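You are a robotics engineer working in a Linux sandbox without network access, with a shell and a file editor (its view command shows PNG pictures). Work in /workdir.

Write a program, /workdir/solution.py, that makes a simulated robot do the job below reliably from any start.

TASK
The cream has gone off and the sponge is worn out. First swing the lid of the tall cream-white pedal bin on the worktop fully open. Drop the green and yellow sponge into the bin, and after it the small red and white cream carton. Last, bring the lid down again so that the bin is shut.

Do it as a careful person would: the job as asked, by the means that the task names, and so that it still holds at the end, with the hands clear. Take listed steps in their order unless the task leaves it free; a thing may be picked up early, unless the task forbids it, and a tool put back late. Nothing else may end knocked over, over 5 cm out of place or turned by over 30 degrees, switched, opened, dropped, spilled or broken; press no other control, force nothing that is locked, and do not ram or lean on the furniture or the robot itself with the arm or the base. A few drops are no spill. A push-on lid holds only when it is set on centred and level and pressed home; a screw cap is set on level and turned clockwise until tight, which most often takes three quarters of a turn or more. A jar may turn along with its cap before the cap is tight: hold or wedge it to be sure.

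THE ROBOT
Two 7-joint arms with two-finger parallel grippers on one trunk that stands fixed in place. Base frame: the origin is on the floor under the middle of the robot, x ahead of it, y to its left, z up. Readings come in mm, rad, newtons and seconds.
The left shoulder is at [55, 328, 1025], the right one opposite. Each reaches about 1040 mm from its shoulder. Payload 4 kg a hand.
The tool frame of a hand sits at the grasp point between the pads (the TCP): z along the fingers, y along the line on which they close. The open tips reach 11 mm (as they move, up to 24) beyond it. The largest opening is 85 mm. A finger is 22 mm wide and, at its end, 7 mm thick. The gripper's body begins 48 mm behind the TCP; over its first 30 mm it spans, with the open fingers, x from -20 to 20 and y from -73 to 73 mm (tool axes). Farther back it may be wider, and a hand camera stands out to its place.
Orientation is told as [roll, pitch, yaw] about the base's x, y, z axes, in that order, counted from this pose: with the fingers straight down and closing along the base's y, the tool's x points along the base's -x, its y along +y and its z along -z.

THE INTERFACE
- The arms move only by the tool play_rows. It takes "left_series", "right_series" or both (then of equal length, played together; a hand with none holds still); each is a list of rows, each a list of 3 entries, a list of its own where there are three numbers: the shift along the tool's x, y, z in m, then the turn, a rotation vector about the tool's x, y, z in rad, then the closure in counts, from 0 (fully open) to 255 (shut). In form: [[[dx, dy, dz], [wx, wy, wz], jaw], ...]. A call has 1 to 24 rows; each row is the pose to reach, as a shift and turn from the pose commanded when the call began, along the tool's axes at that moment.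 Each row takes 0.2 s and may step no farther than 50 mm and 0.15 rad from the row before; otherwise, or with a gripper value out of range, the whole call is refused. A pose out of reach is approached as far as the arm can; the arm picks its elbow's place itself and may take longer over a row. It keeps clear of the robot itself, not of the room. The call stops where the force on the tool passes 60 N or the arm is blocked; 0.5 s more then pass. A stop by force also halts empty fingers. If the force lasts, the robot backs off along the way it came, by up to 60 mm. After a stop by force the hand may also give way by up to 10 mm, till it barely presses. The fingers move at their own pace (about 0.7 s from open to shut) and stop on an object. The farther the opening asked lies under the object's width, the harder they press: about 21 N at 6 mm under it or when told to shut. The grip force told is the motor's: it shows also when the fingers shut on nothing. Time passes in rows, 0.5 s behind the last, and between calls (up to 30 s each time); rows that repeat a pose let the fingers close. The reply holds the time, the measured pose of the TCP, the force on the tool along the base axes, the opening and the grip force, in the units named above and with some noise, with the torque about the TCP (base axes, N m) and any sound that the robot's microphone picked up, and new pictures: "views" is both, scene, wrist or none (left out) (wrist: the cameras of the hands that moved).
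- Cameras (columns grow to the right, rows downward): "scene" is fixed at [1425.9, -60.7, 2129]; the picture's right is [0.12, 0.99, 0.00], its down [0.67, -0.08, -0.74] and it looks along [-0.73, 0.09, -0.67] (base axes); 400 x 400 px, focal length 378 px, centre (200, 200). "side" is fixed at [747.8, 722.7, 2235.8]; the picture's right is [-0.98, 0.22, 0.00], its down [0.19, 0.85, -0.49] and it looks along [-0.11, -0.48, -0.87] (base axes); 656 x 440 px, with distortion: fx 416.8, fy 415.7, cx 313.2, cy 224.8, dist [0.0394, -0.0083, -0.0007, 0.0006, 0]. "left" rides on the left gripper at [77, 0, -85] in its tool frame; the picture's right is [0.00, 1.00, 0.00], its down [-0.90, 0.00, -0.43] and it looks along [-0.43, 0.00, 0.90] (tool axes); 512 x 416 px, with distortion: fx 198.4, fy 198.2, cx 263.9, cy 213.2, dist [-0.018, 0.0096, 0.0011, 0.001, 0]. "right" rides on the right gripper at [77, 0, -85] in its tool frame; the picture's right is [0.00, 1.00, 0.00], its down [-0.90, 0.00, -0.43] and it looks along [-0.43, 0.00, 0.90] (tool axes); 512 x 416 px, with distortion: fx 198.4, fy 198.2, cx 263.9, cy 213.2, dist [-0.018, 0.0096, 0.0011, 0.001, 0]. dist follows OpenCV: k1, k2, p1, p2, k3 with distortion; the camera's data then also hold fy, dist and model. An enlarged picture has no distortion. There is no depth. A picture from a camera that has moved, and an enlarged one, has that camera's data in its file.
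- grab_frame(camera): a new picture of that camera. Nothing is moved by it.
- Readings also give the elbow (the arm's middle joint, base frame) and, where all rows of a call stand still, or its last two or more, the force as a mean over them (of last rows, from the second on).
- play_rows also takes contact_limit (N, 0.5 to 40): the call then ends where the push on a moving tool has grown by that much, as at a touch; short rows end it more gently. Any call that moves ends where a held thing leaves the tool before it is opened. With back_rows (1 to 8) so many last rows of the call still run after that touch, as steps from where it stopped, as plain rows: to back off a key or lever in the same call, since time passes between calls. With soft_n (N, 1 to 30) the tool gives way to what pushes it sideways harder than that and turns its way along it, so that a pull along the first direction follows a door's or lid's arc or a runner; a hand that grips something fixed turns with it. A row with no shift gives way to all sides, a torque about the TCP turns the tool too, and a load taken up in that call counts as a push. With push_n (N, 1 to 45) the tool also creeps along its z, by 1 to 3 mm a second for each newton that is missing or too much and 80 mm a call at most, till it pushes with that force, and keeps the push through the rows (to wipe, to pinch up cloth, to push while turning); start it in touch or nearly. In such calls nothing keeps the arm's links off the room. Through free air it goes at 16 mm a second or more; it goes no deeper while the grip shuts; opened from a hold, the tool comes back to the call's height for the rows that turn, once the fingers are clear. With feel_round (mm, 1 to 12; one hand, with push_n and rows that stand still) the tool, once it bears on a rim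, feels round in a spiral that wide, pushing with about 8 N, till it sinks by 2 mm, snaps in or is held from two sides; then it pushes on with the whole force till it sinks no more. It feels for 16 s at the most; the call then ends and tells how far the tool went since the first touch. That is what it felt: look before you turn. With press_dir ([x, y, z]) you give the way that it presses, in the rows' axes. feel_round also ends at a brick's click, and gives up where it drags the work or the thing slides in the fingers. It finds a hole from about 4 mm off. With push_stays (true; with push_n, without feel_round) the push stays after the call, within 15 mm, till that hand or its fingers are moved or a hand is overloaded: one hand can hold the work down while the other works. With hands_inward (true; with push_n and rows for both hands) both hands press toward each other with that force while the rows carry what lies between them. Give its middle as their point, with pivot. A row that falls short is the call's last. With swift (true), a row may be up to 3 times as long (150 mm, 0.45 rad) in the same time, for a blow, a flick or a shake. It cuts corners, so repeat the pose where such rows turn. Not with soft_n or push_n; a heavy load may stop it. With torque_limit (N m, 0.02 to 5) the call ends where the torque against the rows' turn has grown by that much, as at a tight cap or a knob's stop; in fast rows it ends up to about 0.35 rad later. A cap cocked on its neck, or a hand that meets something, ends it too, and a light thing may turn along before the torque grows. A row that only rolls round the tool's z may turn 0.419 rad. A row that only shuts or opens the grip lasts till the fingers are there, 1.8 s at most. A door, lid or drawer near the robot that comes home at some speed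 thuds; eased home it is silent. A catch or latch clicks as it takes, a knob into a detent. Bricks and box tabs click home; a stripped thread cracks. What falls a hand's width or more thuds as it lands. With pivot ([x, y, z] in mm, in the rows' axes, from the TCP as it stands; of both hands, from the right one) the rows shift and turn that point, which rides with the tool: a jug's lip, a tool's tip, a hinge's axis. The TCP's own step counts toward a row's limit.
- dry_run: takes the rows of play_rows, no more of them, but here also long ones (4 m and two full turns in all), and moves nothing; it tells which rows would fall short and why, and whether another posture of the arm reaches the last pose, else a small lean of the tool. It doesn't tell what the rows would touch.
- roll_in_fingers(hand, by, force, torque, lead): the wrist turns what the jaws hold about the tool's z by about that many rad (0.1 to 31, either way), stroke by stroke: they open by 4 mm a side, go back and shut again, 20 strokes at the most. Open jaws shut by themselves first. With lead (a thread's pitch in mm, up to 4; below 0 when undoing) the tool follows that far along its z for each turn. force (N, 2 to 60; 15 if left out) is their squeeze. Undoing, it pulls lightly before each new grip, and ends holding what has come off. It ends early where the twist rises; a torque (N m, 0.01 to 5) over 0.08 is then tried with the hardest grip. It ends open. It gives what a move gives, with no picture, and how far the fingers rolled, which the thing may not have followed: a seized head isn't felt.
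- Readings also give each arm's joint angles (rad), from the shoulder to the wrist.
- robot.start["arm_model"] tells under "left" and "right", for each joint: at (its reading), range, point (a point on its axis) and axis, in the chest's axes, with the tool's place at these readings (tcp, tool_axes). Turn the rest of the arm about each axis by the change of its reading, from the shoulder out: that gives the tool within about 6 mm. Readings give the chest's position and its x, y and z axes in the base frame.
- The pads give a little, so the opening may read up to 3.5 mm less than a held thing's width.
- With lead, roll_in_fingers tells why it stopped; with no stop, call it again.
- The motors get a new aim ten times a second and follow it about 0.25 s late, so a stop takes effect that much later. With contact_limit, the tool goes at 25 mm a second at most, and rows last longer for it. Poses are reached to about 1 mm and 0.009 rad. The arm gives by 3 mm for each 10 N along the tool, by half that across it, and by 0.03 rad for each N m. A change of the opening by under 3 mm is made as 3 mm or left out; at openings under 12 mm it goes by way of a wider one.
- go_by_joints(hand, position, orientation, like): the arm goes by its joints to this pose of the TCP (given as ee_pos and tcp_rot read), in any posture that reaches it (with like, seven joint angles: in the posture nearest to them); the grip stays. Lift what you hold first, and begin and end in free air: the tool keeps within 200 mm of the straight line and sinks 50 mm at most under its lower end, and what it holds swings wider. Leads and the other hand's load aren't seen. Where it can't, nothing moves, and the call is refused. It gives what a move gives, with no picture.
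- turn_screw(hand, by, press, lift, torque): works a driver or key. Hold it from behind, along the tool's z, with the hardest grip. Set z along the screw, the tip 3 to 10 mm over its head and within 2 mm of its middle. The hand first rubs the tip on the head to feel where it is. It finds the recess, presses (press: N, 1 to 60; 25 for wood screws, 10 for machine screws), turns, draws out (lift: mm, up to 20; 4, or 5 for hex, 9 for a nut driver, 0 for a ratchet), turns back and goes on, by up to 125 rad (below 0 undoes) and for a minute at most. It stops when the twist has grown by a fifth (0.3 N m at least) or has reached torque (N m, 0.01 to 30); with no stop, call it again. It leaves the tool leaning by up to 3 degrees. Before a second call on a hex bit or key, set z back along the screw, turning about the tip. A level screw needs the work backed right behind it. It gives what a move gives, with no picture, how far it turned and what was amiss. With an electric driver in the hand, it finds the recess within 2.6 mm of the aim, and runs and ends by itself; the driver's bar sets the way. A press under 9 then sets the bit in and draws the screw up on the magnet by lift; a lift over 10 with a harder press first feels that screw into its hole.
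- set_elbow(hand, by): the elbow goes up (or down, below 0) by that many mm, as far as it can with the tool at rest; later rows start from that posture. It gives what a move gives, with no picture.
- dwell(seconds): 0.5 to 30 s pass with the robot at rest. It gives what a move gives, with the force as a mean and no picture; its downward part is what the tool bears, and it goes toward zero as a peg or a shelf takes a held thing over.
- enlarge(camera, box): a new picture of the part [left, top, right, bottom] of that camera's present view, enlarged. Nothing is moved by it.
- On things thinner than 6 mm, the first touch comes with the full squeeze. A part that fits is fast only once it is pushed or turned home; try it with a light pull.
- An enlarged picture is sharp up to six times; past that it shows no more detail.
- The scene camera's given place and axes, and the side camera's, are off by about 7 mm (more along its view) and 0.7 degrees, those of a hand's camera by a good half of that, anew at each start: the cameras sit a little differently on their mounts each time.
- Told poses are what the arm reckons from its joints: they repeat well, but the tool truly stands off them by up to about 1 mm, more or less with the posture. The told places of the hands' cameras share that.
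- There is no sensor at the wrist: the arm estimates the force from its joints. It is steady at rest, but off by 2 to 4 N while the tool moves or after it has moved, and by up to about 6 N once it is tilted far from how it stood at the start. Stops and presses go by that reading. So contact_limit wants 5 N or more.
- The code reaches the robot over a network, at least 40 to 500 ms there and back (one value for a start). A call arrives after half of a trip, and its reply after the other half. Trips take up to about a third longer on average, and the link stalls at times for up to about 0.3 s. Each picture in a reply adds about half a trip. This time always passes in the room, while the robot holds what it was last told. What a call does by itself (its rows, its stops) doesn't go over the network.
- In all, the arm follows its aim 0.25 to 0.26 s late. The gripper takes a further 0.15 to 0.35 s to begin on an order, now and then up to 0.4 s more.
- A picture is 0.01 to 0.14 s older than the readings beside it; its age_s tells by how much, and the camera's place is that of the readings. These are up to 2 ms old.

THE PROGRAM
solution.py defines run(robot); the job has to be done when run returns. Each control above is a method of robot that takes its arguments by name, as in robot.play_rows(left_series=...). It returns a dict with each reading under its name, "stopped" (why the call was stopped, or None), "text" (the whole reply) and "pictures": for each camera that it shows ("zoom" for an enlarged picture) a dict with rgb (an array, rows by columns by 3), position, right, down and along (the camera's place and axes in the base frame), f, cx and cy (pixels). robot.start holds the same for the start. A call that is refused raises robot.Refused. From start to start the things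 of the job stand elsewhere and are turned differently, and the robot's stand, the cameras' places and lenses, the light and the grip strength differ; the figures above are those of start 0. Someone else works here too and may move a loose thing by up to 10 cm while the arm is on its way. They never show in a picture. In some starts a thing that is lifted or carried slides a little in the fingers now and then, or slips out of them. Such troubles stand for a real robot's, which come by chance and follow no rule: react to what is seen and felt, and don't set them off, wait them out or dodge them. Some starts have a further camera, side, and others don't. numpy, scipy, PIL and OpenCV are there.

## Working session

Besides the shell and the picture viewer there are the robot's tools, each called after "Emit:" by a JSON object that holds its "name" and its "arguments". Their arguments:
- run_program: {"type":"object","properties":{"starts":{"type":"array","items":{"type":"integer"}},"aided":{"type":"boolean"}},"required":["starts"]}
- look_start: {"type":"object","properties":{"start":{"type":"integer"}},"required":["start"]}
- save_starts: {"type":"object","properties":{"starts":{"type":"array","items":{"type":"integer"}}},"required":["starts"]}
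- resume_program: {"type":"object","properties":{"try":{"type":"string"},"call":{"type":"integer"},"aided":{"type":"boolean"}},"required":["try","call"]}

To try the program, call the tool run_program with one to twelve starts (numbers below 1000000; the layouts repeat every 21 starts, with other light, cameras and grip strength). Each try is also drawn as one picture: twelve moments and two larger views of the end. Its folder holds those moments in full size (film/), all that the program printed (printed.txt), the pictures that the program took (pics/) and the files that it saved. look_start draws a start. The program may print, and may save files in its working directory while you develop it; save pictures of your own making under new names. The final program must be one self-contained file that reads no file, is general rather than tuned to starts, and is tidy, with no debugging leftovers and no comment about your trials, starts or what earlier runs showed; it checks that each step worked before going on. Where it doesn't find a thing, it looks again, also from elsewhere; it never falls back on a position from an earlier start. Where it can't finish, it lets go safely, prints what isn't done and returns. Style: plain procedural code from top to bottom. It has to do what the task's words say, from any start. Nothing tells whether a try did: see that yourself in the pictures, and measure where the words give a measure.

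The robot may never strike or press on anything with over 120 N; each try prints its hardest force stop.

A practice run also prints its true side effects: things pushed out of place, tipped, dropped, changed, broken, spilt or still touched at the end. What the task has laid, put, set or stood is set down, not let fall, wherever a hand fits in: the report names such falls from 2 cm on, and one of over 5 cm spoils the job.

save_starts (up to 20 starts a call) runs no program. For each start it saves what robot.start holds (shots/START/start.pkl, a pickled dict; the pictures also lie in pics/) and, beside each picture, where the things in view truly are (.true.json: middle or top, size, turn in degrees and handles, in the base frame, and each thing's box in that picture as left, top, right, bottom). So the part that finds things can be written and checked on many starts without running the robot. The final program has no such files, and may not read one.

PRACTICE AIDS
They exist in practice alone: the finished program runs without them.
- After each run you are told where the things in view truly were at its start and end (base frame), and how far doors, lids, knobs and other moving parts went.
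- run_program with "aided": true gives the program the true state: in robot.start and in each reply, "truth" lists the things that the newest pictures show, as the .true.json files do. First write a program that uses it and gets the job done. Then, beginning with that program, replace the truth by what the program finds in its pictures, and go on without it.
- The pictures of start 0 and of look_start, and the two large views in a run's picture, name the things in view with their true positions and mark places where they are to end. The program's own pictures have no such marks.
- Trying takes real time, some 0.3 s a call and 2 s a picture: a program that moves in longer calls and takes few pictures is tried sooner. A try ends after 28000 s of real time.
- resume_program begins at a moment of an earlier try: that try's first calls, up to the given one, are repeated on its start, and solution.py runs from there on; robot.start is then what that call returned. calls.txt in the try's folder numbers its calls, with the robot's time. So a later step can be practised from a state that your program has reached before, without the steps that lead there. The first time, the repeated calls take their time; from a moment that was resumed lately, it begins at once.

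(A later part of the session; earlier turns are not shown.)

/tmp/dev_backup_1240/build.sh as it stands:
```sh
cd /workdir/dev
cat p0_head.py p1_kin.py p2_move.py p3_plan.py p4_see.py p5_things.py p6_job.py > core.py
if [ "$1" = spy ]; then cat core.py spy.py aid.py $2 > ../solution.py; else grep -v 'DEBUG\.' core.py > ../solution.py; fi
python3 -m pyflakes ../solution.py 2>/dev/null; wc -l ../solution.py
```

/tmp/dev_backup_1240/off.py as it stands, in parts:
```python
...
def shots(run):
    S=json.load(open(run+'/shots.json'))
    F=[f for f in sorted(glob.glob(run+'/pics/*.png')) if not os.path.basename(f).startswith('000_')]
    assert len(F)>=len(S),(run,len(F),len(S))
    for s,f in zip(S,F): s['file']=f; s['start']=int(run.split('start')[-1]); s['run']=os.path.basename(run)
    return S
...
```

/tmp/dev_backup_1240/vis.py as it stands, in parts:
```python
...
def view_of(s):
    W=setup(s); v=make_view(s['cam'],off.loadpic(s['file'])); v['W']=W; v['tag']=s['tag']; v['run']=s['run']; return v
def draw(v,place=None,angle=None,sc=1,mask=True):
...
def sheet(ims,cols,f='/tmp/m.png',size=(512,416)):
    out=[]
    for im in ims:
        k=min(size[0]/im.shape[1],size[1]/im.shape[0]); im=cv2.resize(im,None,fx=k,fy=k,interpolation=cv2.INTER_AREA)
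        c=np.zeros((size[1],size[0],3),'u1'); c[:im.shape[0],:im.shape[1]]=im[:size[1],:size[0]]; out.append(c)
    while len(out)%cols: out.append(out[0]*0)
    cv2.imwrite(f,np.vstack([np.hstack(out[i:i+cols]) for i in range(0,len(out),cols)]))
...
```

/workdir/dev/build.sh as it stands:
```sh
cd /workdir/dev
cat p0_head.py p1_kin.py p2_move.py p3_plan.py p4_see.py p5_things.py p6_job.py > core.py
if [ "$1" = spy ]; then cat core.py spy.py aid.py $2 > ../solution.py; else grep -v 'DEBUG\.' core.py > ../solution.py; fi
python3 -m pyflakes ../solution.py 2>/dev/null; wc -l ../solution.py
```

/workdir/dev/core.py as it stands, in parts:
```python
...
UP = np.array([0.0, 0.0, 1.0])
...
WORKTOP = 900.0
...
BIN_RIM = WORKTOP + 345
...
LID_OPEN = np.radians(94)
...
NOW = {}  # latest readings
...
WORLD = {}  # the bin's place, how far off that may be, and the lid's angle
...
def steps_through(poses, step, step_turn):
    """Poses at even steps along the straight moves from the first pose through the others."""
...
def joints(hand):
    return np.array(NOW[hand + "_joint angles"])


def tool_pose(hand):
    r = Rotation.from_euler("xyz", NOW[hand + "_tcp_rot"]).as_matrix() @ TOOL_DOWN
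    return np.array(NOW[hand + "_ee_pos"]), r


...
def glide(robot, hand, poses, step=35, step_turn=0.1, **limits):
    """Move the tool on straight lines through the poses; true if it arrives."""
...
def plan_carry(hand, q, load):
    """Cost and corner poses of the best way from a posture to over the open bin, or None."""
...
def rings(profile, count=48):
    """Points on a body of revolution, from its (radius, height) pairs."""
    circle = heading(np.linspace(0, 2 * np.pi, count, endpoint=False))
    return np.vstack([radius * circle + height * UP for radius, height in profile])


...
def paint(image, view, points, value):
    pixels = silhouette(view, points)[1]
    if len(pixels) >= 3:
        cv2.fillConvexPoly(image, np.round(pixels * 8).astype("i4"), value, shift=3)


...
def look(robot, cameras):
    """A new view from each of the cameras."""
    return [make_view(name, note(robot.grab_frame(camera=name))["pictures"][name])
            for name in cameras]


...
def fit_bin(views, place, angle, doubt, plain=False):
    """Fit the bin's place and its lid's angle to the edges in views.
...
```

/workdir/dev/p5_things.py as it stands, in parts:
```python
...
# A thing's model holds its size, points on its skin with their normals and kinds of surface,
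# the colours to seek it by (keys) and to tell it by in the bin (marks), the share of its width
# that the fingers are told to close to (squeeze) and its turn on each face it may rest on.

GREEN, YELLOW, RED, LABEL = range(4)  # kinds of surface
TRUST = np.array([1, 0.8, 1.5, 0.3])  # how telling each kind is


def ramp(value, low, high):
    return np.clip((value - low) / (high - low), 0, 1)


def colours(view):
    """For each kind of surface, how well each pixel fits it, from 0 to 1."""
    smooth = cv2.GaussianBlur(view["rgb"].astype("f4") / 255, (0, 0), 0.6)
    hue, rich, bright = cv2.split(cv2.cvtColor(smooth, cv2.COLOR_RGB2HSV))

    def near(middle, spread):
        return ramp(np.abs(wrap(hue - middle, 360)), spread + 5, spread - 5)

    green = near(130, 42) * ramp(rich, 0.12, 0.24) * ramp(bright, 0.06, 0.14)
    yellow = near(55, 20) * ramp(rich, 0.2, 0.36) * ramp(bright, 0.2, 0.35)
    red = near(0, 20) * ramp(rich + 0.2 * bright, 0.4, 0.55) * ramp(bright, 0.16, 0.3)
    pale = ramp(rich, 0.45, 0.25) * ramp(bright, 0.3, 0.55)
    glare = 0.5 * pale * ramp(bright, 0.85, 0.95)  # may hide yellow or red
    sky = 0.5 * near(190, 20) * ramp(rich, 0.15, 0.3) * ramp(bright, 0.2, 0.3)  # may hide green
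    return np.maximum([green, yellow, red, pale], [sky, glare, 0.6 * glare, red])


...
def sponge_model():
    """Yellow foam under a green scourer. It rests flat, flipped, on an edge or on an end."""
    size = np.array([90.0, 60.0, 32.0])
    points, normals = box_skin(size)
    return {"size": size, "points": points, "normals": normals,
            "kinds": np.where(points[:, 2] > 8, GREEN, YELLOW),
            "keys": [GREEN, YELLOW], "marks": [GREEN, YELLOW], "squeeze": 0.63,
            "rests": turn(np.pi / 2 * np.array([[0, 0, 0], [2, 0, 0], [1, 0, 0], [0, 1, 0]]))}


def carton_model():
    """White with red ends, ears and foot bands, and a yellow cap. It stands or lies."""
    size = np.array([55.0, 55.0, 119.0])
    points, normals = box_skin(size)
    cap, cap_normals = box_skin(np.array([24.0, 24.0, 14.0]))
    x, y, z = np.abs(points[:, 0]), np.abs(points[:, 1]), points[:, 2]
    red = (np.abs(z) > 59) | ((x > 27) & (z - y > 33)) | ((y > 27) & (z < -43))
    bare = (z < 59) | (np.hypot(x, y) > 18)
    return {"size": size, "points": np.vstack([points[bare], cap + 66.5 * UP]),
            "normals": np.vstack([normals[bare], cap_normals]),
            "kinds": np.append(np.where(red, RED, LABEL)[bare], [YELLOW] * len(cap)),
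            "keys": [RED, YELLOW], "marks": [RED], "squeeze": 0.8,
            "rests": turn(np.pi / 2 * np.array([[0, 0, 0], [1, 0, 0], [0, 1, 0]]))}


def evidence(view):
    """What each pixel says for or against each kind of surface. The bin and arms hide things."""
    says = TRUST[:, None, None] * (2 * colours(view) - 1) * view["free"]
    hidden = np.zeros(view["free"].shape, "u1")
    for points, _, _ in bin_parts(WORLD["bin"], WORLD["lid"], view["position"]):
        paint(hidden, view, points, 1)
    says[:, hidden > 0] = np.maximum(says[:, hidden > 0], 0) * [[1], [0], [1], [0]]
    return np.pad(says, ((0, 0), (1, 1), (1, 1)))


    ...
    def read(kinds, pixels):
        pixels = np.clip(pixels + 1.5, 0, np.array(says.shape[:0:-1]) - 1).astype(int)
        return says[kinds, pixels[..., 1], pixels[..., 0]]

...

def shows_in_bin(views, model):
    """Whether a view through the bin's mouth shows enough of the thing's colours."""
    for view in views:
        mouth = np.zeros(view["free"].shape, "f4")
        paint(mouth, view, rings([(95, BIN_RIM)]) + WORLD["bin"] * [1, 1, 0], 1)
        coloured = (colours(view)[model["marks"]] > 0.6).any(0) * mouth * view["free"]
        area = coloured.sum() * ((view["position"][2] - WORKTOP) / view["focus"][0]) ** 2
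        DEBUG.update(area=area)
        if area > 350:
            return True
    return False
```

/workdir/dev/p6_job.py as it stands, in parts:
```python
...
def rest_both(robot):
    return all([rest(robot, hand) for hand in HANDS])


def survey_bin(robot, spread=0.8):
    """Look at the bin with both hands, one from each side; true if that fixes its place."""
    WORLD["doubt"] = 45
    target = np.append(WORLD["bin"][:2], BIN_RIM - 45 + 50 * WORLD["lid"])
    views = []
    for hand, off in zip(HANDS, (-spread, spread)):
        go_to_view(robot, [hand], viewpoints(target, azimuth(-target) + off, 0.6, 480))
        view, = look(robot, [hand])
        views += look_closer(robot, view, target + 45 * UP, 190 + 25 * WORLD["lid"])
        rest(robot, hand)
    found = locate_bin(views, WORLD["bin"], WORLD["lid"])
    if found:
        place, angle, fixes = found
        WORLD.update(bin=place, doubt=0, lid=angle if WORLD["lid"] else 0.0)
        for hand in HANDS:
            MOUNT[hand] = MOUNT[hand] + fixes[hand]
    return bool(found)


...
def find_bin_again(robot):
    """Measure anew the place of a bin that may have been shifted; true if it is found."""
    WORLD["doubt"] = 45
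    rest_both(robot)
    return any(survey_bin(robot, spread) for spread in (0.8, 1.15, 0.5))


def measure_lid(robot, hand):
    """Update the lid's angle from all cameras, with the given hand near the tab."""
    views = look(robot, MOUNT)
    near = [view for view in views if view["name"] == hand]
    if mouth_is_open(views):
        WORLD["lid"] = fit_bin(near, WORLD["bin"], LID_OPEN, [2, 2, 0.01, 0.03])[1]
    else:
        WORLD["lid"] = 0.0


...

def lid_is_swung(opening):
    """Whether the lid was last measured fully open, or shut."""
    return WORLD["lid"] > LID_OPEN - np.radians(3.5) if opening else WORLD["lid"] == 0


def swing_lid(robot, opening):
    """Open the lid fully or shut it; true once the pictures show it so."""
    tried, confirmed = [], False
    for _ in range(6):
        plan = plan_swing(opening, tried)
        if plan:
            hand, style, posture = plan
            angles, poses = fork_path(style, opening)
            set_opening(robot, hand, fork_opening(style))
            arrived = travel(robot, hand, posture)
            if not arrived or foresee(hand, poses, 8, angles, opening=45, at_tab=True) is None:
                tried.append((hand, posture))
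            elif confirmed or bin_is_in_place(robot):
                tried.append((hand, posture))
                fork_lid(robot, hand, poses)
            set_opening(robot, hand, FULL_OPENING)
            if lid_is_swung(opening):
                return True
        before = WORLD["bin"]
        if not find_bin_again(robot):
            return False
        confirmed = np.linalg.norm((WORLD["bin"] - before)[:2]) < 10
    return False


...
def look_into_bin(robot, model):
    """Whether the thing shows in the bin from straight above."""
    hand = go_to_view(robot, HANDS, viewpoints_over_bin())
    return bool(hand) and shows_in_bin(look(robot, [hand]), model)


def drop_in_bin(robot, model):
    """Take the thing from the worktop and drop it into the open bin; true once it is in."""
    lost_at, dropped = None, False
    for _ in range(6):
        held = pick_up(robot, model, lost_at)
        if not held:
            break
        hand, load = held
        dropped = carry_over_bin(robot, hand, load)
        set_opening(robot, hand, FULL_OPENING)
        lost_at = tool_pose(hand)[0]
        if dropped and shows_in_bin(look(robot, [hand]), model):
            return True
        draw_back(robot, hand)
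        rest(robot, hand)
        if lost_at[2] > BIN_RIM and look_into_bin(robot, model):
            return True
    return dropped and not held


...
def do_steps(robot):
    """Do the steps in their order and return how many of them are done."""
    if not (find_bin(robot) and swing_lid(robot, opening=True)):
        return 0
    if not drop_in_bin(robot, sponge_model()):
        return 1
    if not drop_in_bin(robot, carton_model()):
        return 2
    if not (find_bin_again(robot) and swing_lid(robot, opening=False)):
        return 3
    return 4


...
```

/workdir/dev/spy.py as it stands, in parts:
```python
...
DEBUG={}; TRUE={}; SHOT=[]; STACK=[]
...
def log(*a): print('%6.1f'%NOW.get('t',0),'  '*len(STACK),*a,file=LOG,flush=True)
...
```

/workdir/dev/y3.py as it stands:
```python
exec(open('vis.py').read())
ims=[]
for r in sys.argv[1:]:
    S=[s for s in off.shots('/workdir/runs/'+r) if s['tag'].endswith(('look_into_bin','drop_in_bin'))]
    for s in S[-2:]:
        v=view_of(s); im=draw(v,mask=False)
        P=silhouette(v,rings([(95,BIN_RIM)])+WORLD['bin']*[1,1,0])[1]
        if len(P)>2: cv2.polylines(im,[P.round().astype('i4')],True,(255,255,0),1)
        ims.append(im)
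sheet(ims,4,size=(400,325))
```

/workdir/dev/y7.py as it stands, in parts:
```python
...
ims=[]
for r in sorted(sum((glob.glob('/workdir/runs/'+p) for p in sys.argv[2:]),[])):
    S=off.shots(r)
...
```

View /tmp/m.png

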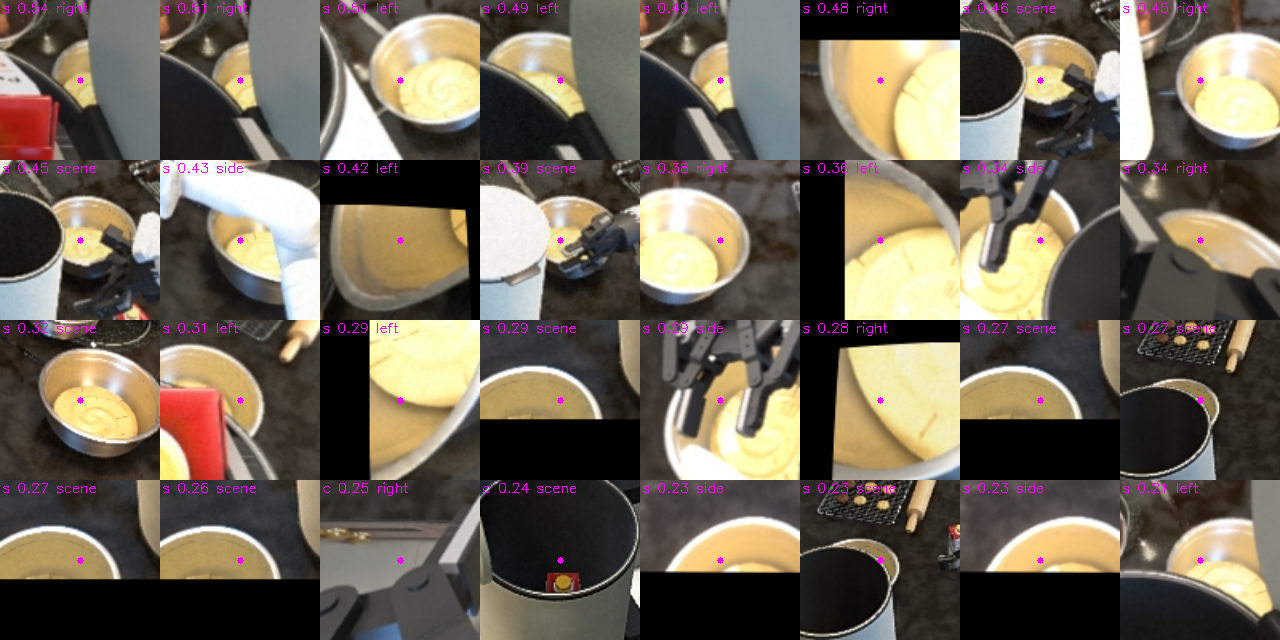

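```bash
cd /workdir/dev && export OMP_NUM_THREADS=1 OPENBLAS_NUM_THREADS=1; python3 - <<'EOF'
def sub(f,a,b):
    s=open(f).read(); assert s.count(a)==1,(f,a,s.count(a)); open(f,'w').write(s.replace(a,b))
sub('p5_things.py','''GREEN, YELLOW, RED, LABEL = range(4)  # kinds of surface
TRUST = np.array([1, 0.8, 1.5, 0.3])  # how telling each kind is
''','''GREEN, YELLOW, RED, LABEL, WHITE = range(5)  # kinds of surface
TRUST = np.array([1, 0.8, 1.5, 0.3])  # how telling each kind in a skin is
''')
sub('p5_things.py','''# the colours to seek it by (keys) and to tell it by in the bin (marks), the share of its width
# that the fingers are told to close to (squeeze) and its turn on each face it may rest on.
''','''# the colours to seek it by (keys), the areas of colour that tell it in the bin (marks), the share
# of its width that the fingers are told to close to (squeeze) and its turn on each face it may
# rest on.
''')
sub('p5_things.py','''    return np.maximum([green, yellow, red, pale], [sky, glare, 0.6 * glare, red])
''','''    white = ramp(rich, 0.3, 0.2) * ramp(smooth.min(2), 0.5, 0.67)
    return np.maximum([green, yellow, red, pale, white], [sky, glare, 0.6 * glare, red, white])
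''')
sub('p5_things.py','"marks": [GREEN, YELLOW]','"marks": {GREEN: 1200, YELLOW: 1200}')
sub('p5_things.py','"marks": [RED]','"marks": {RED: 600, WHITE: 2500}')
sub('p5_things.py','(2 * colours(view) - 1)','(2 * colours(view)[:WHITE] - 1)')
s=open('p5_things.py').read()
s=s[:s.index('def shows_in_bin')]+'''def shows_in_bin(view, model):
    """Whether a view through the bin's mouth shows enough of one of the thing's colours."""
    mouth = np.zeros(view["free"].shape, "f4")
    paint(mouth, view, rings([(95, BIN_RIM)]) + WORLD["bin"] * [1, 1, 0], 1)
    pixel = (view["position"][2] - WORKTOP) / view["focus"][0]
    areas = ((colours(view) > 0.6) * mouth * view["free"]).sum((1, 2)) * pixel ** 2
    DEBUG.update(area=max(areas[kind] / least * 100 for kind, least in model["marks"].items()))
    return any(areas[kind] > least for kind, least in model["marks"].items())


'''
open('p5_things.py','w').write(s)
sub('p6_job.py','bool(hand) and shows_in_bin(look(robot, [hand]), model)','bool(hand) and shows_in_bin(look(robot, [hand])[0], model)')
sub('p6_job.py','dropped and shows_in_bin(look(robot, [hand]), model)','dropped and shows_in_bin(look(robot, [hand])[0], model)')
sub('p6_job.py','''    if not (find_bin_again(robot) and swing_lid(robot, opening=False)):
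''','''    if not swing_lid(robot, opening=False):
''')
sub('p6_job.py','''    tried, confirmed = [], False
    for _ in range(6):
        plan = plan_swing''','''    tried, confirmed = [], False
    for _ in range(6):
        rest_both(robot)
        plan = plan_swing''')
sub('p6_job.py','''def survey_bin(robot''','''def settled(angle):
    """A measured angle of the lid. Past its balance the lid lies against its stop."""
    return LID_OPEN if angle > LID_OPEN - np.radians(3.5) else angle


def survey_bin(robot''')
sub('p6_job.py','lid=angle if WORLD["lid"] else 0.0)','lid=settled(angle) if WORLD["lid"] else 0.0)')
sub('p6_job.py','''WORLD["lid"] = fit_bin(near, WORLD["bin"], LID_OPEN, [2, 2, 0.01, 0.03])[1]''','''WORLD["lid"] = settled(fit_bin(near, WORLD["bin"], LID_OPEN, [2, 2, 0.01, 0.03])[1])''')
sub('p6_job.py','''def lid_is_swung(opening):
    """Whether the lid was last measured fully open, or shut."""
    return WORLD["lid"] > LID_OPEN - np.radians(3.5) if opening else WORLD["lid"] == 0


''','')
sub('p6_job.py','''            if lid_is_swung(opening):
''','''            if WORLD["lid"] == (LID_OPEN if opening else 0):
''')
EOF
cat > sab.py <<'EOF'
# dev only: let the first load of each thing go on its way, to practise the recovery
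_carry=carry_over_bin; SAB={'n':set()}
def carry_over_bin(robot,hand,load):
    key=round(load[0,3])
    if key in SAB['n']: return _carry(robot,hand,load)
    SAB['n'].add(key)
    rng=np.random.default_rng(int(NOW['t']*10))
    p,r=tool_pose(hand); glide(robot,hand,[(p+50*UP,r)],step=15)
    plan=plan_carry(hand,joints(hand),load)
    way=steps_through([tool_pose(hand)]+plan[1],15,0.05)
    way=[w for w in way if np.linalg.norm((w[0]-WORLD['bin'])[:2])>215] or way[:1]
    glide(robot,hand,way[:1+int(rng.uniform(0.1,1)*len(way))][::3])
    log('SABOTAGE',tool_pose(hand)[0].round())
    return False
EOF
bash build.sh spy sab.py; grep -n "lid_is_swung" p*.py
```

```text
1579 ../solution.py
```

Emit:
{"name": "run_program", "arguments": {"starts": [54,55,56,57,58,59,60,61,62], "aided": true}}

```text
start 54: the program ran to its end; ended at 307 s after 137 calls; force stops 0; side effects: none; picture: runs/013_start54/film.png
truly, at the start (base frame, mm): pedal bin lid middle [666.0, 126.0, 1263.0], turned to -0.0 degrees (shut 0.0, open 94.0); sponge middle [647.0, 629.0, 916.0]; pedal bin middle [667.0, 126.0, 1072.0], turned -104.0 degrees; single cream carton middle [753.0, -395.0, 966.0], turned -174.0 degrees; pedal middle [522.0, 163.0, 939.0], turned to -0.0 degrees (shut 0.0, open 6.0); lid middle [753.0, -395.0, 1031.0], turned -174.0 degrees
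truly, at the end (base frame, mm): pedal bin lid middle [666.0, 126.0, 1263.0], turned to -0.0 degrees (shut 0.0, open 94.0); sponge middle [628.0, 140.0, 975.0]; pedal bin middle [667.0, 126.0, 1072.0], turned -104.0 degrees
truly, parts that move: pedal bin lid turns from 0 (shut) to 94 (open) degrees: -0 at the start, -0 to 94 on the way, -0 at the end; pedal turns from 0 (shut) to 6 (open) degrees: -0 at the start, -0 to -0 on the way, -0 at the end; top left drawer unit drawer slides from 0 (shut) to 475 (open) mm: 0 at the start, 0 to 0 on the way, 0 at the end; second left drawer unit drawer slides from 0 (shut) to 475 (open) mm: 0 at the start, 0 to 0 on the way, 0 at the end; hob power key slides from 0 (shut) to 2 (open) mm: -0 at the start, -0 to -0 on the way, -0 at the end; back left ring key slides from 0 (shut) to 2 (open) mm: -0 at the start, -0 to -0 on the way, -0 at the end; front left ring key slides from 0 (shut) to 2 (open) mm: -0 at the start, -0 to -0 on the way, -0 at the end; middle ring key slides from 0 (shut) to 2 (open) mm: -0 at the start, -0 to -0 on the way, -0 at the end
The job is done.

start 55: the program ran to its end; ended at 253 s after 121 calls; force stops 0; side effects: none; picture: runs/013_start55/film.png
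truly, at the start (base frame, mm): pedal bin lid middle [700.0, 41.0, 1263.0], turned to -0.0 degrees (shut 0.0, open 94.0); sponge middle [657.0, 471.0, 916.0]; pedal bin middle [700.0, 40.0, 1072.0], turned -180.0 degrees; single cream carton middle [660.0, -288.0, 966.0], turned -9.0 degrees; lid middle [660.0, -288.0, 1031.0], turned -10.0 degrees; pedal middle [700.0, 190.0, 939.0], turned to -0.0 degrees (shut 0.0, open 6.0)
truly, at the end (base frame, mm): pedal bin lid middle [700.0, 41.0, 1263.0], turned to -0.0 degrees (shut 0.0, open 94.0); sponge middle [741.0, 21.0, 940.0]; pedal bin middle [700.0, 40.0, 1072.0], turned -180.0 degrees; single cream carton middle [634.0, -201.0, 928.0], turned 46.0 degrees
truly, parts that move: pedal bin lid turns from 0 (shut) to 94 (open) degrees: -0 at the start, -0 to 94 on the way, -0 at the end; pedal turns from 0 (shut) to 6 (open) degrees: -0 at the start, -0 to -0 on the way, -0 at the end; top left drawer unit drawer slides from 0 (shut) to 475 (open) mm: 0 at the start, 0 to 0 on the way, 0 at the end; back left ring key slides from 0 (shut) to 2 (open) mm: -0 at the start, -0 to -0 on the way, -0 at the end; front left ring key slides from 0 (shut) to 2 (open) mm: -0 at the start, -0 to -0 on the way, -0 at the end; hob power key slides from 0 (shut) to 2 (open) mm: -0 at the start, -0 to -0 on the way, -0 at the end; middle ring key slides from 0 (shut) to 2 (open) mm: -0 at the start, -0 to -0 on the way, -0 at the end; right ring key slides from 0 (shut) to 2 (open) mm: -0 at the start, -0 to -0 on the way, -0 at the end
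The job is done.

start 56: the program ran to its end; ended at 285 s after 138 calls; force stops 0; side effects: none; picture: runs/013_start56/film.png
truly, at the start (base frame, mm): pedal bin lid middle [686.0, 45.0, 1263.0], turned to -0.0 degrees (shut 0.0, open 94.0); sponge middle [753.0, 306.0, 916.0]; pedal bin middle [686.0, 46.0, 1072.0], turned -1.0 degrees; single cream carton middle [763.0, -402.0, 966.0], turned 72.0 degrees; lid middle [763.0, -402.0, 1031.0], turned 72.0 degrees; pedal middle [683.0, -104.0, 939.0], turned to -0.0 degrees (shut 0.0, open 6.0)
truly, at the end (base frame, mm): pedal bin lid middle [686.0, 45.0, 1263.0], turned to -0.0 degrees (shut 0.0, open 94.0); pedal bin middle [686.0, 46.0, 1072.0], turned -1.0 degrees
truly, parts that move: pedal bin lid turns from 0 (shut) to 94 (open) degrees: -0 at the start, -0 to 94 on the way, -0 at the end; pedal turns from 0 (shut) to 6 (open) degrees: -0 at the start, -0 to -0 on the way, -0 at the end; top left drawer unit drawer slides from 0 (shut) to 475 (open) mm: 0 at the start, 0 to 0 on the way, 0 at the end; back left ring key slides from 0 (shut) to 2 (open) mm: -0 at the start, -0 to -0 on the way, -0 at the end; hob power key slides from 0 (shut) to 2 (open) mm: -0 at the start, -0 to -0 on the way, -0 at the end; front left ring key slides from 0 (shut) to 2 (open) mm: -0 at the start, -0 to -0 on the way, -0 at the end; middle ring key slides from 0 (shut) to 2 (open) mm: -0 at the start, -0 to -0 on the way, -0 at the end; right ring key slides from 0 (shut) to 2 (open) mm: -0 at the start, -0 to -0 on the way, -0 at the end
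The job is done.

start 57: the program ran to its end; ended at 379 s after 168 calls; force stops 0; side effects: none; picture: runs/013_start57/film.png
truly, at the start (base frame, mm): pedal bin lid middle [655.0, -105.0, 1263.0], turned to -0.0 degrees (shut 0.0, open 94.0); sponge middle [643.0, 388.0, 916.0]; pedal bin middle [655.0, -106.0, 1072.0], turned 173.0 degrees; single cream carton middle [739.0, -487.0, 966.0], turned -179.0 degrees; lid middle [739.0, -487.0, 1031.0], turned -179.0 degrees
truly, at the end (base frame, mm): pedal bin lid middle [655.0, -105.0, 1263.0], turned to -0.0 degrees (shut 0.0, open 94.0); sponge middle [589.0, -113.0, 957.0]; pedal bin middle [655.0, -106.0, 1072.0], turned 173.0 degrees
truly, parts that move: pedal bin lid turns from 0 (shut) to 94 (open) degrees: -0 at the start, -0 to 94 on the way, -0 at the end; pedal turns from 0 (shut) to 6 (open) degrees: -0 at the start, -0 to -0 on the way, -0 at the end; top left drawer unit drawer slides from 0 (shut) to 475 (open) mm: 0 at the start, 0 to 0 on the way, 0 at the end; back left ring key slides from 0 (shut) to 2 (open) mm: -0 at the start, -0 to -0 on the way, -0 at the end; hob power key slides from 0 (shut) to 2 (open) mm: -0 at the start, -0 to -0 on the way, -0 at the end; front left ring key slides from 0 (shut) to 2 (open) mm: -0 at the start, -0 to -0 on the way, -0 at the end; middle ring key slides from 0 (shut) to 2 (open) mm: -0 at the start, -0 to -0 on the way, -0 at the end; second left drawer unit drawer slides from 0 (shut) to 475 (open) mm: 0 at the start, 0 to 0 on the way, 0 at the end
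The job is done.

start 58: the program ran to its end; ended at 456 s after 213 calls; force stops 0; side effects: none; picture: runs/013_start58/film.png
truly, at the start (base frame, mm): pedal bin lid middle [712.0, 51.0, 1263.0], turned to -0.0 degrees (shut 0.0, open 94.0); sponge middle [647.0, 373.0, 916.0]; pedal bin middle [712.0, 50.0, 1072.0], turned -176.0 degrees; single cream carton middle [612.0, -252.0, 966.0], turned -151.0 degrees; lid middle [612.0, -252.0, 1031.0], turned -151.0 degrees; pedal middle [701.0, 200.0, 939.0], turned to -0.0 degrees (shut 0.0, open 6.0)
truly, at the end (base frame, mm): pedal bin lid middle [714.0, 51.0, 1263.0], turned to -0.0 degrees (shut 0.0, open 94.0); sponge middle [703.0, -7.0, 948.0]; pedal bin middle [714.0, 50.0, 1072.0], turned -176.0 degrees
truly, parts that move: pedal bin lid turns from 0 (shut) to 94 (open) degrees: -0 at the start, -0 to 94 on the way, -0 at the end; pedal turns from 0 (shut) to 6 (open) degrees: -0 at the start, -0 to -0 on the way, -0 at the end; top left drawer unit drawer slides from 0 (shut) to 475 (open) mm: 0 at the start, 0 to 0 on the way, 0 at the end; second left drawer unit drawer slides from 0 (shut) to 475 (open) mm: 0 at the start, 0 to 0 on the way, 0 at the end; middle ring key slides from 0 (shut) to 2 (open) mm: -0 at the start, -0 to -0 on the way, -0 at the end; right ring key slides from 0 (shut) to 2 (open) mm: -0 at the start, -0 to -0 on the way, -0 at the end; front left ring key slides from 0 (shut) to 2 (open) mm: -0 at the start, -0 to -0 on the way, -0 at the end; hob minus key slides from 0 (shut) to 2 (open) mm: -0 at the start, -0 to -0 on the way, -0 at the end
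The job is done.

start 59: the program ran to its end; ended at 228 s after 114 calls; force stops 0; side effects: none; picture: runs/013_start59/film.png
truly, at the start (base frame, mm): pedal bin lid middle [627.0, 74.0, 1263.0], turned to -0.0 degrees (shut 0.0, open 94.0); sponge middle [629.0, 473.0, 916.0]; pedal bin middle [627.0, 75.0, 1072.0], turned -18.0 degrees; single cream carton middle [550.0, -419.0, 966.0], turned 45.0 degrees; lid middle [550.0, -419.0, 1031.0], turned 45.0 degrees; pedal middle [579.0, -67.0, 939.0], turned to -0.0 degrees (shut 0.0, open 6.0)
truly, at the end (base frame, mm): pedal bin lid middle [674.0, 215.0, 1374.0], turned to 94.0 degrees (shut 0.0, open 94.0); sponge middle [661.0, 61.0, 940.0]; pedal bin middle [627.0, 75.0, 1072.0], turned -19.0 degrees; single cream carton middle [30.0, -291.0, 28.0], turned 96.0 degrees
truly, parts that move: pedal bin lid turns from 0 (shut) to 94 (open) degrees: -0 at the start, -0 to 94 on the way, 94 at the end; pedal turns from 0 (shut) to 6 (open) degrees: -0 at the start, -0 to -0 on the way, -0 at the end; top left drawer unit drawer slides from 0 (shut) to 475 (open) mm: 0 at the start, 0 to 0 on the way, 0 at the end; hob power key slides from 0 (shut) to 2 (open) mm: -0 at the start, -0 to -0 on the way, -0 at the end; back left ring key slides from 0 (shut) to 2 (open) mm: -0 at the start, -0 to -0 on the way, -0 at the end; front left ring key slides from 0 (shut) to 2 (open) mm: -0 at the start, -0 to -0 on the way, -0 at the end; middle ring key slides from 0 (shut) to 2 (open) mm: -0 at the start, -0 to -0 on the way, -0 at the end; second left drawer unit drawer slides from 0 (shut) to 475 (open) mm: 0 at the start, 0 to 0 on the way, 0 at the end
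Not done: drop the carton into the bin, shut the lid.

start 60: the program ran to its end; ended at 249 s after 119 calls; force stops 0; side effects: none; picture: runs/013_start60/film.png
truly, at the start (base frame, mm): pedal bin lid middle [750.0, 41.0, 1263.0], turned to -0.0 degrees (shut 0.0, open 94.0); sponge middle [641.0, 265.0, 916.0]; pedal bin middle [750.0, 40.0, 1072.0], turned -180.0 degrees; single cream carton middle [598.0, -285.0, 966.0], turned -177.0 degrees; lid middle [598.0, -285.0, 1031.0], turned -177.0 degrees; pedal middle [750.0, 190.0, 939.0], turned to -0.0 degrees (shut 0.0, open 6.0)
truly, at the end (base frame, mm): pedal bin lid middle [750.0, -108.0, 1374.0], turned to 94.0 degrees (shut 0.0, open 94.0); sponge middle [781.0, 13.0, 940.0]; pedal bin middle [750.0, 40.0, 1072.0], turned -180.0 degrees; single cream carton middle [288.0, -248.0, 28.0], turned -44.0 degrees
truly, parts that move: pedal bin lid turns from 0 (shut) to 94 (open) degrees: -0 at the start, -0 to 94 on the way, 94 at the end; pedal turns from 0 (shut) to 6 (open) degrees: -0 at the start, -0 to -0 on the way, -0 at the end; top left drawer unit drawer slides from 0 (shut) to 475 (open) mm: 0 at the start, 0 to 0 on the way, 0 at the end; hob plus key slides from 0 (shut) to 2 (open) mm: -0 at the start, -0 to -0 on the way, -0 at the end; hob minus key slides from 0 (shut) to 2 (open) mm: -0 at the start, -0 to -0 on the way, -0 at the end; right ring key slides from 0 (shut) to 2 (open) mm: -0 at the start, -0 to -0 on the way, -0 at the end; middle ring key slides from 0 (shut) to 2 (open) mm: -0 at the start, -0 to -0 on the way, -0 at the end; front left ring key slides from 0 (shut) to 2 (open) mm: -0 at the start, -0 to -0 on the way, -0 at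 the end
Not done: drop the carton into the bin, shut the lid.

start 61: the program ran to its end; ended at 189 s after 92 calls; force stops 0; side effects: sponge on the floor; sponge was dropped, not set down; picture: runs/013_start61/film.png
truly, at the start (base frame, mm): pedal bin lid middle [664.0, 11.0, 1263.0], turned to -0.0 degrees (shut 0.0, open 94.0); sponge middle [604.0, 335.0, 916.0]; pedal bin middle [664.0, 12.0, 1072.0], turned -3.0 degrees; single cream carton middle [622.0, -236.0, 966.0], turned 109.0 degrees; lid middle [622.0, -236.0, 1031.0], turned 109.0 degrees; pedal middle [656.0, -138.0, 939.0], turned to -0.0 degrees (shut 0.0, open 6.0)
truly, at the end (base frame, mm): pedal bin lid middle [672.0, 160.0, 1374.0], turned to 94.0 degrees (shut 0.0, open 94.0); sponge middle [365.0, 159.0, 16.0]; pedal bin middle [664.0, 12.0, 1072.0], turned -3.0 degrees; single cream carton middle [622.0, -236.0, 966.0], turned 109.0 degrees; lid middle [622.0, -236.0, 1031.0], turned 109.0 degrees
truly, parts that move: pedal bin lid turns from 0 (shut) to 94 (open) degrees: -0 at the start, -0 to 94 on the way, 94 at the end; pedal turns from 0 (shut) to 6 (open) degrees: -0 at the start, -0 to -0 on the way, -0 at the end; top left drawer unit drawer slides from 0 (shut) to 475 (open) mm: 0 at the start, 0 to 0 on the way, 0 at the end; right ring key slides from 0 (shut) to 2 (open) mm: -0 at the start, -0 to -0 on the way, -0 at the end; middle ring key slides from 0 (shut) to 2 (open) mm: -0 at the start, -0 to -0 on the way, -0 at the end; front left ring key slides from 0 (shut) to 2 (open) mm: -0 at the start, -0 to -0 on the way, -0 at the end; hob minus key slides from 0 (shut) to 2 (open) mm: -0 at the start, -0 to -0 on the way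, -0 at the end; back left ring key slides from 0 (shut) to 2 (open) mm: -0 at the start, -0 to -0 on the way, -0 at the end
Not done: drop the sponge into the bin, drop the carton into the bin, shut the lid.

start 62: the program ran to its end; ended at 316 s after 147 calls; force stops 0; side effects: none; picture: runs/013_start62/film.png
truly, at the start (base frame, mm): pedal bin lid middle [654.0, 114.0, 1263.0], turned to -0.0 degrees (shut 0.0, open 94.0); sponge middle [734.0, 416.0, 916.0]; pedal bin middle [654.0, 113.0, 1072.0], turned -175.0 degrees; single cream carton middle [823.0, -251.0, 966.0], turned 22.0 degrees; pedal middle [642.0, 263.0, 939.0], turned to -0.0 degrees (shut 0.0, open 6.0)
truly, at the end (base frame, mm): pedal bin lid middle [654.0, 114.0, 1263.0], turned to -0.0 degrees (shut 0.0, open 94.0); pedal bin middle [654.0, 113.0, 1072.0], turned -175.0 degrees
truly, parts that move: pedal bin lid turns from 0 (shut) to 94 (open) degrees: -0 at the start, -0 to 94 on the way, -0 at the end; pedal turns from 0 (shut) to 6 (open) degrees: -0 at the start, -0 to -0 on the way, -0 at the end; hob plus key slides from 0 (shut) to 2 (open) mm: -0 at the start, -0 to -0 on the way, -0 at the end; hob minus key slides from 0 (shut) to 2 (open) mm: -0 at the start, -0 to -0 on the way, -0 at the end; right ring key slides from 0 (shut) to 2 (open) mm: -0 at the start, -0 to -0 on the way, -0 at the end; middle ring key slides from 0 (shut) to 2 (open) mm: -0 at the start, -0 to -0 on the way, -0 at the end; front left ring key slides from 0 (shut) to 2 (open) mm: -0 at the start, -0 to -0 on the way, -0 at the end; top left drawer unit drawer slides from 0 (shut) to 475 (open) mm: 0 at the start, 0 to 0 on the way, 0 at the end
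The job is done.
```

```bash
cd /workdir/dev && export OMP_NUM_THREADS=1 OPENBLAS_NUM_THREADS=1; for s in 54 55 56 57 58 59 60 61 62; do echo "== $s"; grep -E 'SABOTAGE|spot|shows_in|close_in|plan_grasp|-> False|set_opening (left|right) [345]' ../runs/013_start$s/log.txt | grep -v 'bin_has_moved\|mouth_is\|carry_over' | sed -E 's/ +/ /g; s/cpu[0-9]+//; s/\[scene right left( side)?\]/all/; s/(plan_grasp -> \[?[a-zA-Z]+).*/\1/; s/F\[[^]]*\]//' | awk '/SABOT/{p=1} p' | cut -c1-110 | grep -v 'spot \[.*None' ; done > /tmp/o.txt; awk '/== 55/{p=1} /== 56/{p=0} /== 57/{p=1} /== 59/{p=0} p' /tmp/o.txt; python3 y3.py 013_start55 013_start58
```

```text
== 55
 124.7 SABOTAGE [ 651. 477. 1210.]
 131.7 spot all -> <[664. 457. 916.] az-66 up1 sh0.80 ERR [-8. 5.]> 
 131.7 plan_grasp -> [left
 144.1 spot [left] -> <[674. 454. 916.] az-64 up1 sh0.93 ERR [2. 2.]> 
 150.2 spot [left] -> <[672. 452. 916.] az-65 up1 sh0.99 ERR [0. 0.]> 
 154.6 close_in -> [<[672. 452. 916.] az-65 up1 sh0.99 ERR [0. 0.]> True] 
 156.3 set_opening left 37.80 -> 37.40 [671. 451. 936.]  w37.4/8.7 
 167.1 shows_in_bin -> True {area:1161.77} 
 170.6 spot all -> <[ 666. -289. 960.] az-14 up1 sh0.84 ERR [ 6. -1.]> 
 170.6 plan_grasp -> [right
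 181.9 spot [right] -> <[ 664. -290. 960.] az168 up1 sh0.88 ERR [ 4. -2.]> 
 186.4 spot [right] -> <[ 663. -291. 960.] az167 up1 sh0.82 ERR [ 3. -3.]> 
 190.5 close_in -> [<[ 663. -291. 960.] az167 up1 sh0.82 ERR [ 3. -3.]> True] 
 191.9 set_opening right 44.00 -> 55.80 [ 663. -290. 1000.]  w55.8/31.0 
 197.3 SABOTAGE [ 643. -291. 1372.]
 205.5 shows_in_bin -> True {area:137.16} 
== 57
 133.8 SABOTAGE [ 638. 162. 1355.]
 144.8 shows_in_bin -> False {area:0.00} 
 144.8 look_into_bin -> False 
 151.2 spot all -> <[682. 128. 930.] az-57 up0 sh0.51 ERR [ 16. -11.]> 
 151.2 plan_grasp -> [left
 160.5 spot [left] -> <[663. 134. 930.] az-62 up0 sh0.69 ERR [-3. -5.]> 
 166.8 spot [left] -> <[661. 141. 930.] az-62 up0 sh0.85 ERR [-5. 2.]> 
 171.4 close_in -> [<[661. 141. 930.] az-62 up0 sh0.85 ERR [-5. 3.]> True] 
 184.9 shows_in_bin -> True {area:327.84} 
 189.9 spot all -> <[ 739. -481. 960.] az4 up1 sh0.95 ERR [0. 6.]> 
 189.9 plan_grasp -> [right
 199.2 spot [right] -> <[ 741. -492. 960.] az-178 up1 sh0.86 ERR [ 2. -5.]> 
 203.6 spot [right] -> <[ 735. -486. 960.] az-179 up1 sh0.64 ERR [-4. 1.]> 
 207.9 close_in -> [<[ 735. -486. 960.] az-179 up1 sh0.64 ERR [-4. 1.]> True] 
 209.4 set_opening right 44.00 -> 55.20 [ 734. -486. 1000.]  w55.2/29.8 
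 213.4 SABOTAGE [ 729. -486. 1153.]
 218.5 spot all -> <[ 833. -490. 928.] az-9 up0 sh0.69 ERR [-8. 8.]> 
 218.5 plan_grasp -> [right
 227.9 spot [right] -> <[ 836. -501. 928.] az-11 up0 sh0.39 ERR [-5. -3.]> 
 234.6 spot [right] -> <[ 837. -500. 928.] az-10 up0 sh0.58 ERR [-4. -2.]> 
 238.1 glide right -> False [ 820. -499. 972.]  w84.9/0.1 stopped in row 3 (right hand): the force on the tool
 238.1 close_in -> [<[ 837. -500. 928.] az-10 up0 sh0.58 ERR [-4. -2.]> False] 
 244.2 spot all -> <[ 830. -500. 928.] az-11 up0 sh0.64 ERR [-11. -2.]> 
 244.2 plan_grasp -> [right
 259.3 spot [right] -> <[ 834. -502. 928.] az-10 up0 sh0.35 ERR [-7. -4.]> 
 265.9 spot [right] -> <[ 836. -500. 928.] az-9 up0 sh0.62 ERR [-5. -2.]> 
 269.6 glide right -> False [ 820. -499. 967.]  w84.9/0.0 stopped in row 3 (right hand): the force on the tool
 269.6 close_in -> [<[ 836. -500. 928.] az-9 up0 sh0.62 ERR [-5. -2.]> False] 
 280.3 spot all -> <[ 831. -500. 928.] az-10 up0 sh0.62 ERR [-10. -2.]> 
 280.3 plan_grasp -> [right
 294.1 spot [right] -> <[ 835. -502. 928.] az-6 up0 sh0.41 ERR [-6. -4.]> 
 301.0 spot [right] -> <[ 834. -500. 928.] az-9 up0 sh0.65 ERR [-7. -2.]> 
 305.3 close_in -> [<[ 834. -500. 928.] az-9 up0 sh0.65 ERR [-7. -2.]> True] 
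 307.4 set_opening right 44.00 -> 55.70 [ 830. -500. 939.]  w55.7/30.0 
 321.5 shows_in_bin -> True {area:387.34} 
== 58
 118.6 SABOTAGE [ 647. 334. 1347.]
 125.1 shows_in_bin -> False {area:0.00} 
 125.1 look_into_bin -> False 
 128.0 spot all -> <[742. 333. 945.] az99 up0 sh0.81 ERR [ 0. -6.]> 
 128.0 plan_grasp -> [left
 138.0 spot [left] -> <[745. 344. 930.] az-172 up0 sh0.69 ERR [3. 5.]> 
 138.0 close_in -> [<[745. 344. 930.] az-172 up0 sh0.69 ERR [3. 5.]> False] 
 138.0 plan_grasp -> [left
 141.7 spot [left] -> <[738. 343. 930.] az-172 up0 sh0.69 ERR [-4. 4.]> 
 147.3 spot [left] -> <[737. 342. 930.] az-171 up0 sh0.85 ERR [-5. 3.]> 
 151.3 close_in -> [<[737. 342. 930.] az-171 up0 sh0.85 ERR [-6. 2.]> True] 
 163.1 shows_in_bin -> True {area:254.49} 
 168.1 spot all -> <[ 614. -251. 960.] az-150 up1 sh0.88 ERR [2. 1.]> 
 168.1 plan_grasp -> [right
 175.0 spot [right] -> <[ 613. -247. 960.] az-61 up1 sh0.83 ERR [1. 5.]> 
 178.1 spot [right] -> <[ 609. -250. 960.] az-63 up1 sh0.78 ERR [-3. 2.]> 
 181.7 close_in -> [<[ 609. -250. 960.] az-63 up1 sh0.78 ERR [-3. 2.]> True] 
 183.1 set_opening right 44.00 -> 55.40 [ 609. -251. 1001.]  w55.4/26.7 
 186.3 glide right -> False [ 602. -250. 1131.]  w44.3/0.1 stopped in row 5 (right hand): the held thing left 
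 186.3 SABOTAGE [ 602. -250. 1131.]
 191.1 spot all -> <[ 638. -342. 928.] az16 up0 sh0.85 ERR [-1. 2.]> 
 191.1 plan_grasp -> [right
 204.8 spot [right] -> <[ 642. -341. 928.] az18 up0 sh0.73 ERR [3. 3.]> 
 210.3 spot [right] -> <[ 642. -341. 928.] az18 up0 sh0.72 ERR [3. 3.]> 
 214.3 close_in -> [<[ 642. -341. 928.] az18 up0 sh0.72 ERR [3. 3.]> True] 
 216.2 set_opening right 44.00 -> 58.30 [ 640. -342. 943.]  w58.3/26.3 
 219.5 glide right -> False [ 637. -341. 1075.]  w44.3/0.0 stopped in row 4 (right hand): the held thing left 
 224.9 spot all -> <[ 602. -356. 928.] az-64 up0 sh0.73 ERR [-5. 7.]> 
 224.9 plan_grasp -> [right
 239.6 close_in -> [None False] 
 245.8 spot all -> <[ 601. -356. 928.] az-65 up0 sh0.71 ERR [-6. 7.]> 
 245.8 plan_grasp -> [right
 261.4 spot [right] -> <[ 605. -359. 928.] az-66 up0 sh0.62 ERR [-2. 4.]> 
 267.5 spot [right] -> <[ 605. -358. 928.] az-65 up0 sh0.64 ERR [-2. 5.]> 
 271.6 close_in -> [<[ 605. -358. 928.] az-65 up0 sh0.64 ERR [-2. 5.]> True] 
 273.1 set_opening right 44.00 -> 55.40 [ 605. -357. 938.]  w55.4/26.9 
 274.9 glide right -> False [ 605. -357. 989.]  w43.9/0.1 stopped in row 4 (right hand): the held thing left t
 282.8 spot all -> <[ 598. -350. 928.] az-65 up0 sh0.70 ERR [-6. 8.]> 
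 282.8 plan_grasp -> [right
 292.8 close_in -> [None False] 
 296.6 spot all -> <[ 598. -351. 928.] az-65 up0 sh0.69 ERR [-6. 7.]> 
 296.6 plan_grasp -> [right
 309.8 spot [right] -> <[ 602. -353. 928.] az-65 up0 sh0.59 ERR [-2. 5.]> 
 316.1 spot [right] -> <[ 602. -353. 928.] az-64 up0 sh0.64 ERR [-2. 5.]> 
 320.3 close_in -> [<[ 602. -353. 928.] az-64 up0 sh0.64 ERR [-2. 5.]> True] 
 321.6 set_opening right 44.00 -> 55.40 [ 601. -352. 937.]  w55.4/27.2 
 322.9 glide right -> False [ 601. -352. 988.]  w43.9/0.1 stopped in row 4 (right hand): the held thing left t
 331.3 spot all -> <[ 597. -350. 928.] az-63 up0 sh0.68 ERR [-5. 6.]> 
 331.3 plan_grasp -> [right
 344.6 close_in -> [None False] 
 350.6 spot all -> <[ 598. -350. 928.] az-65 up0 sh0.70 ERR [-4. 6.]> 
 350.6 plan_grasp -> [right
 366.5 spot [right] -> <[ 600. -353. 928.] az-63 up0 sh0.56 ERR [-2. 3.]> 
 373.6 spot [right] -> <[ 600. -352. 928.] az-63 up0 sh0.59 ERR [-2. 4.]> 
 378.0 close_in -> [<[ 600. -352. 928.] az-63 up0 sh0.59 ERR [-2. 4.]> True] 
 379.8 set_opening right 44.00 -> 55.40 [ 599. -350. 938.]  w55.4/26.2 
 392.9 shows_in_bin -> False {area:0.00} 
 413.2 shows_in_bin -> True {area:299.74} 
```

View /tmp/m.png

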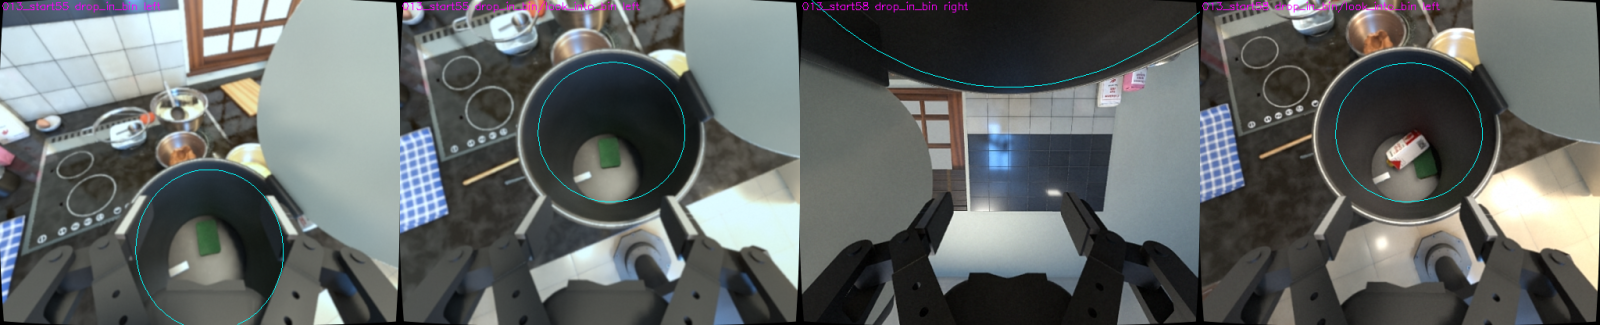

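```bash
cd /workdir/dev && export OMP_NUM_THREADS=1 OPENBLAS_NUM_THREADS=1; cat > y8.py <<'EOF'
exec(open('vis.py').read())
ims=[]
for a in sys.argv[1:]:
    r,ts=a.split(':')
    S=off.shots('/workdir/runs/'+r)
    for t in map(float,ts.split(',')):
        s=min((s for s in S if s['tag'].endswith('close_in')),key=lambda s:abs(s['t']-t))
        v=view_of(s); im=draw(v,mask=True); cv2.putText(im,'t%.0f'%s['t'],(2,30),0,.6,(255,0,255),2); ims.append(im)
sheet(ims,4,size=(400,325))
EOF
python3 y8.py 013_start57:227.9,234.6,259.3,301 013_start58:239.6,261.4,292.8,344.6; grep -h SABOT ../runs/013_start{59,60,61}/log.txt; grep -h 'row 3' ../runs/013_start57/log.txt | cut -c1-330
```

```text
 123.9    SABOTAGE [ 627.  473. 1081.]
 186.5    SABOTAGE [ 528. -424. 1241.]
 127.5    SABOTAGE [ 640.  267. 1088.]
 199.1    SABOTAGE [ 503. -225. 1360.]
 116.8    SABOTAGE [ 451.  173. 1349.]
 238.1        glide right -> False  [ 820. -499.  972.] F[-1.4, -1.9, 0.9] w84.9/0.1 stopped in row 3 (right hand): the force on the tool changed by as much as was asked; the commanded pose now lies on the row's line, as far along as the tool got ["stopped in row 3 (right hand): the force on the tool changed by as much as was as
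 269.6        glide right -> False  [ 820. -499.  967.] F[-0.9, -1.0, 1.4] w84.9/0.0 stopped in row 3 (right hand): the force on the tool changed by as much as was asked; the commanded pose now lies on the row's line, as far along as the tool got ["stopped in row 3 (right hand): the force on the tool changed by as much as was as
```

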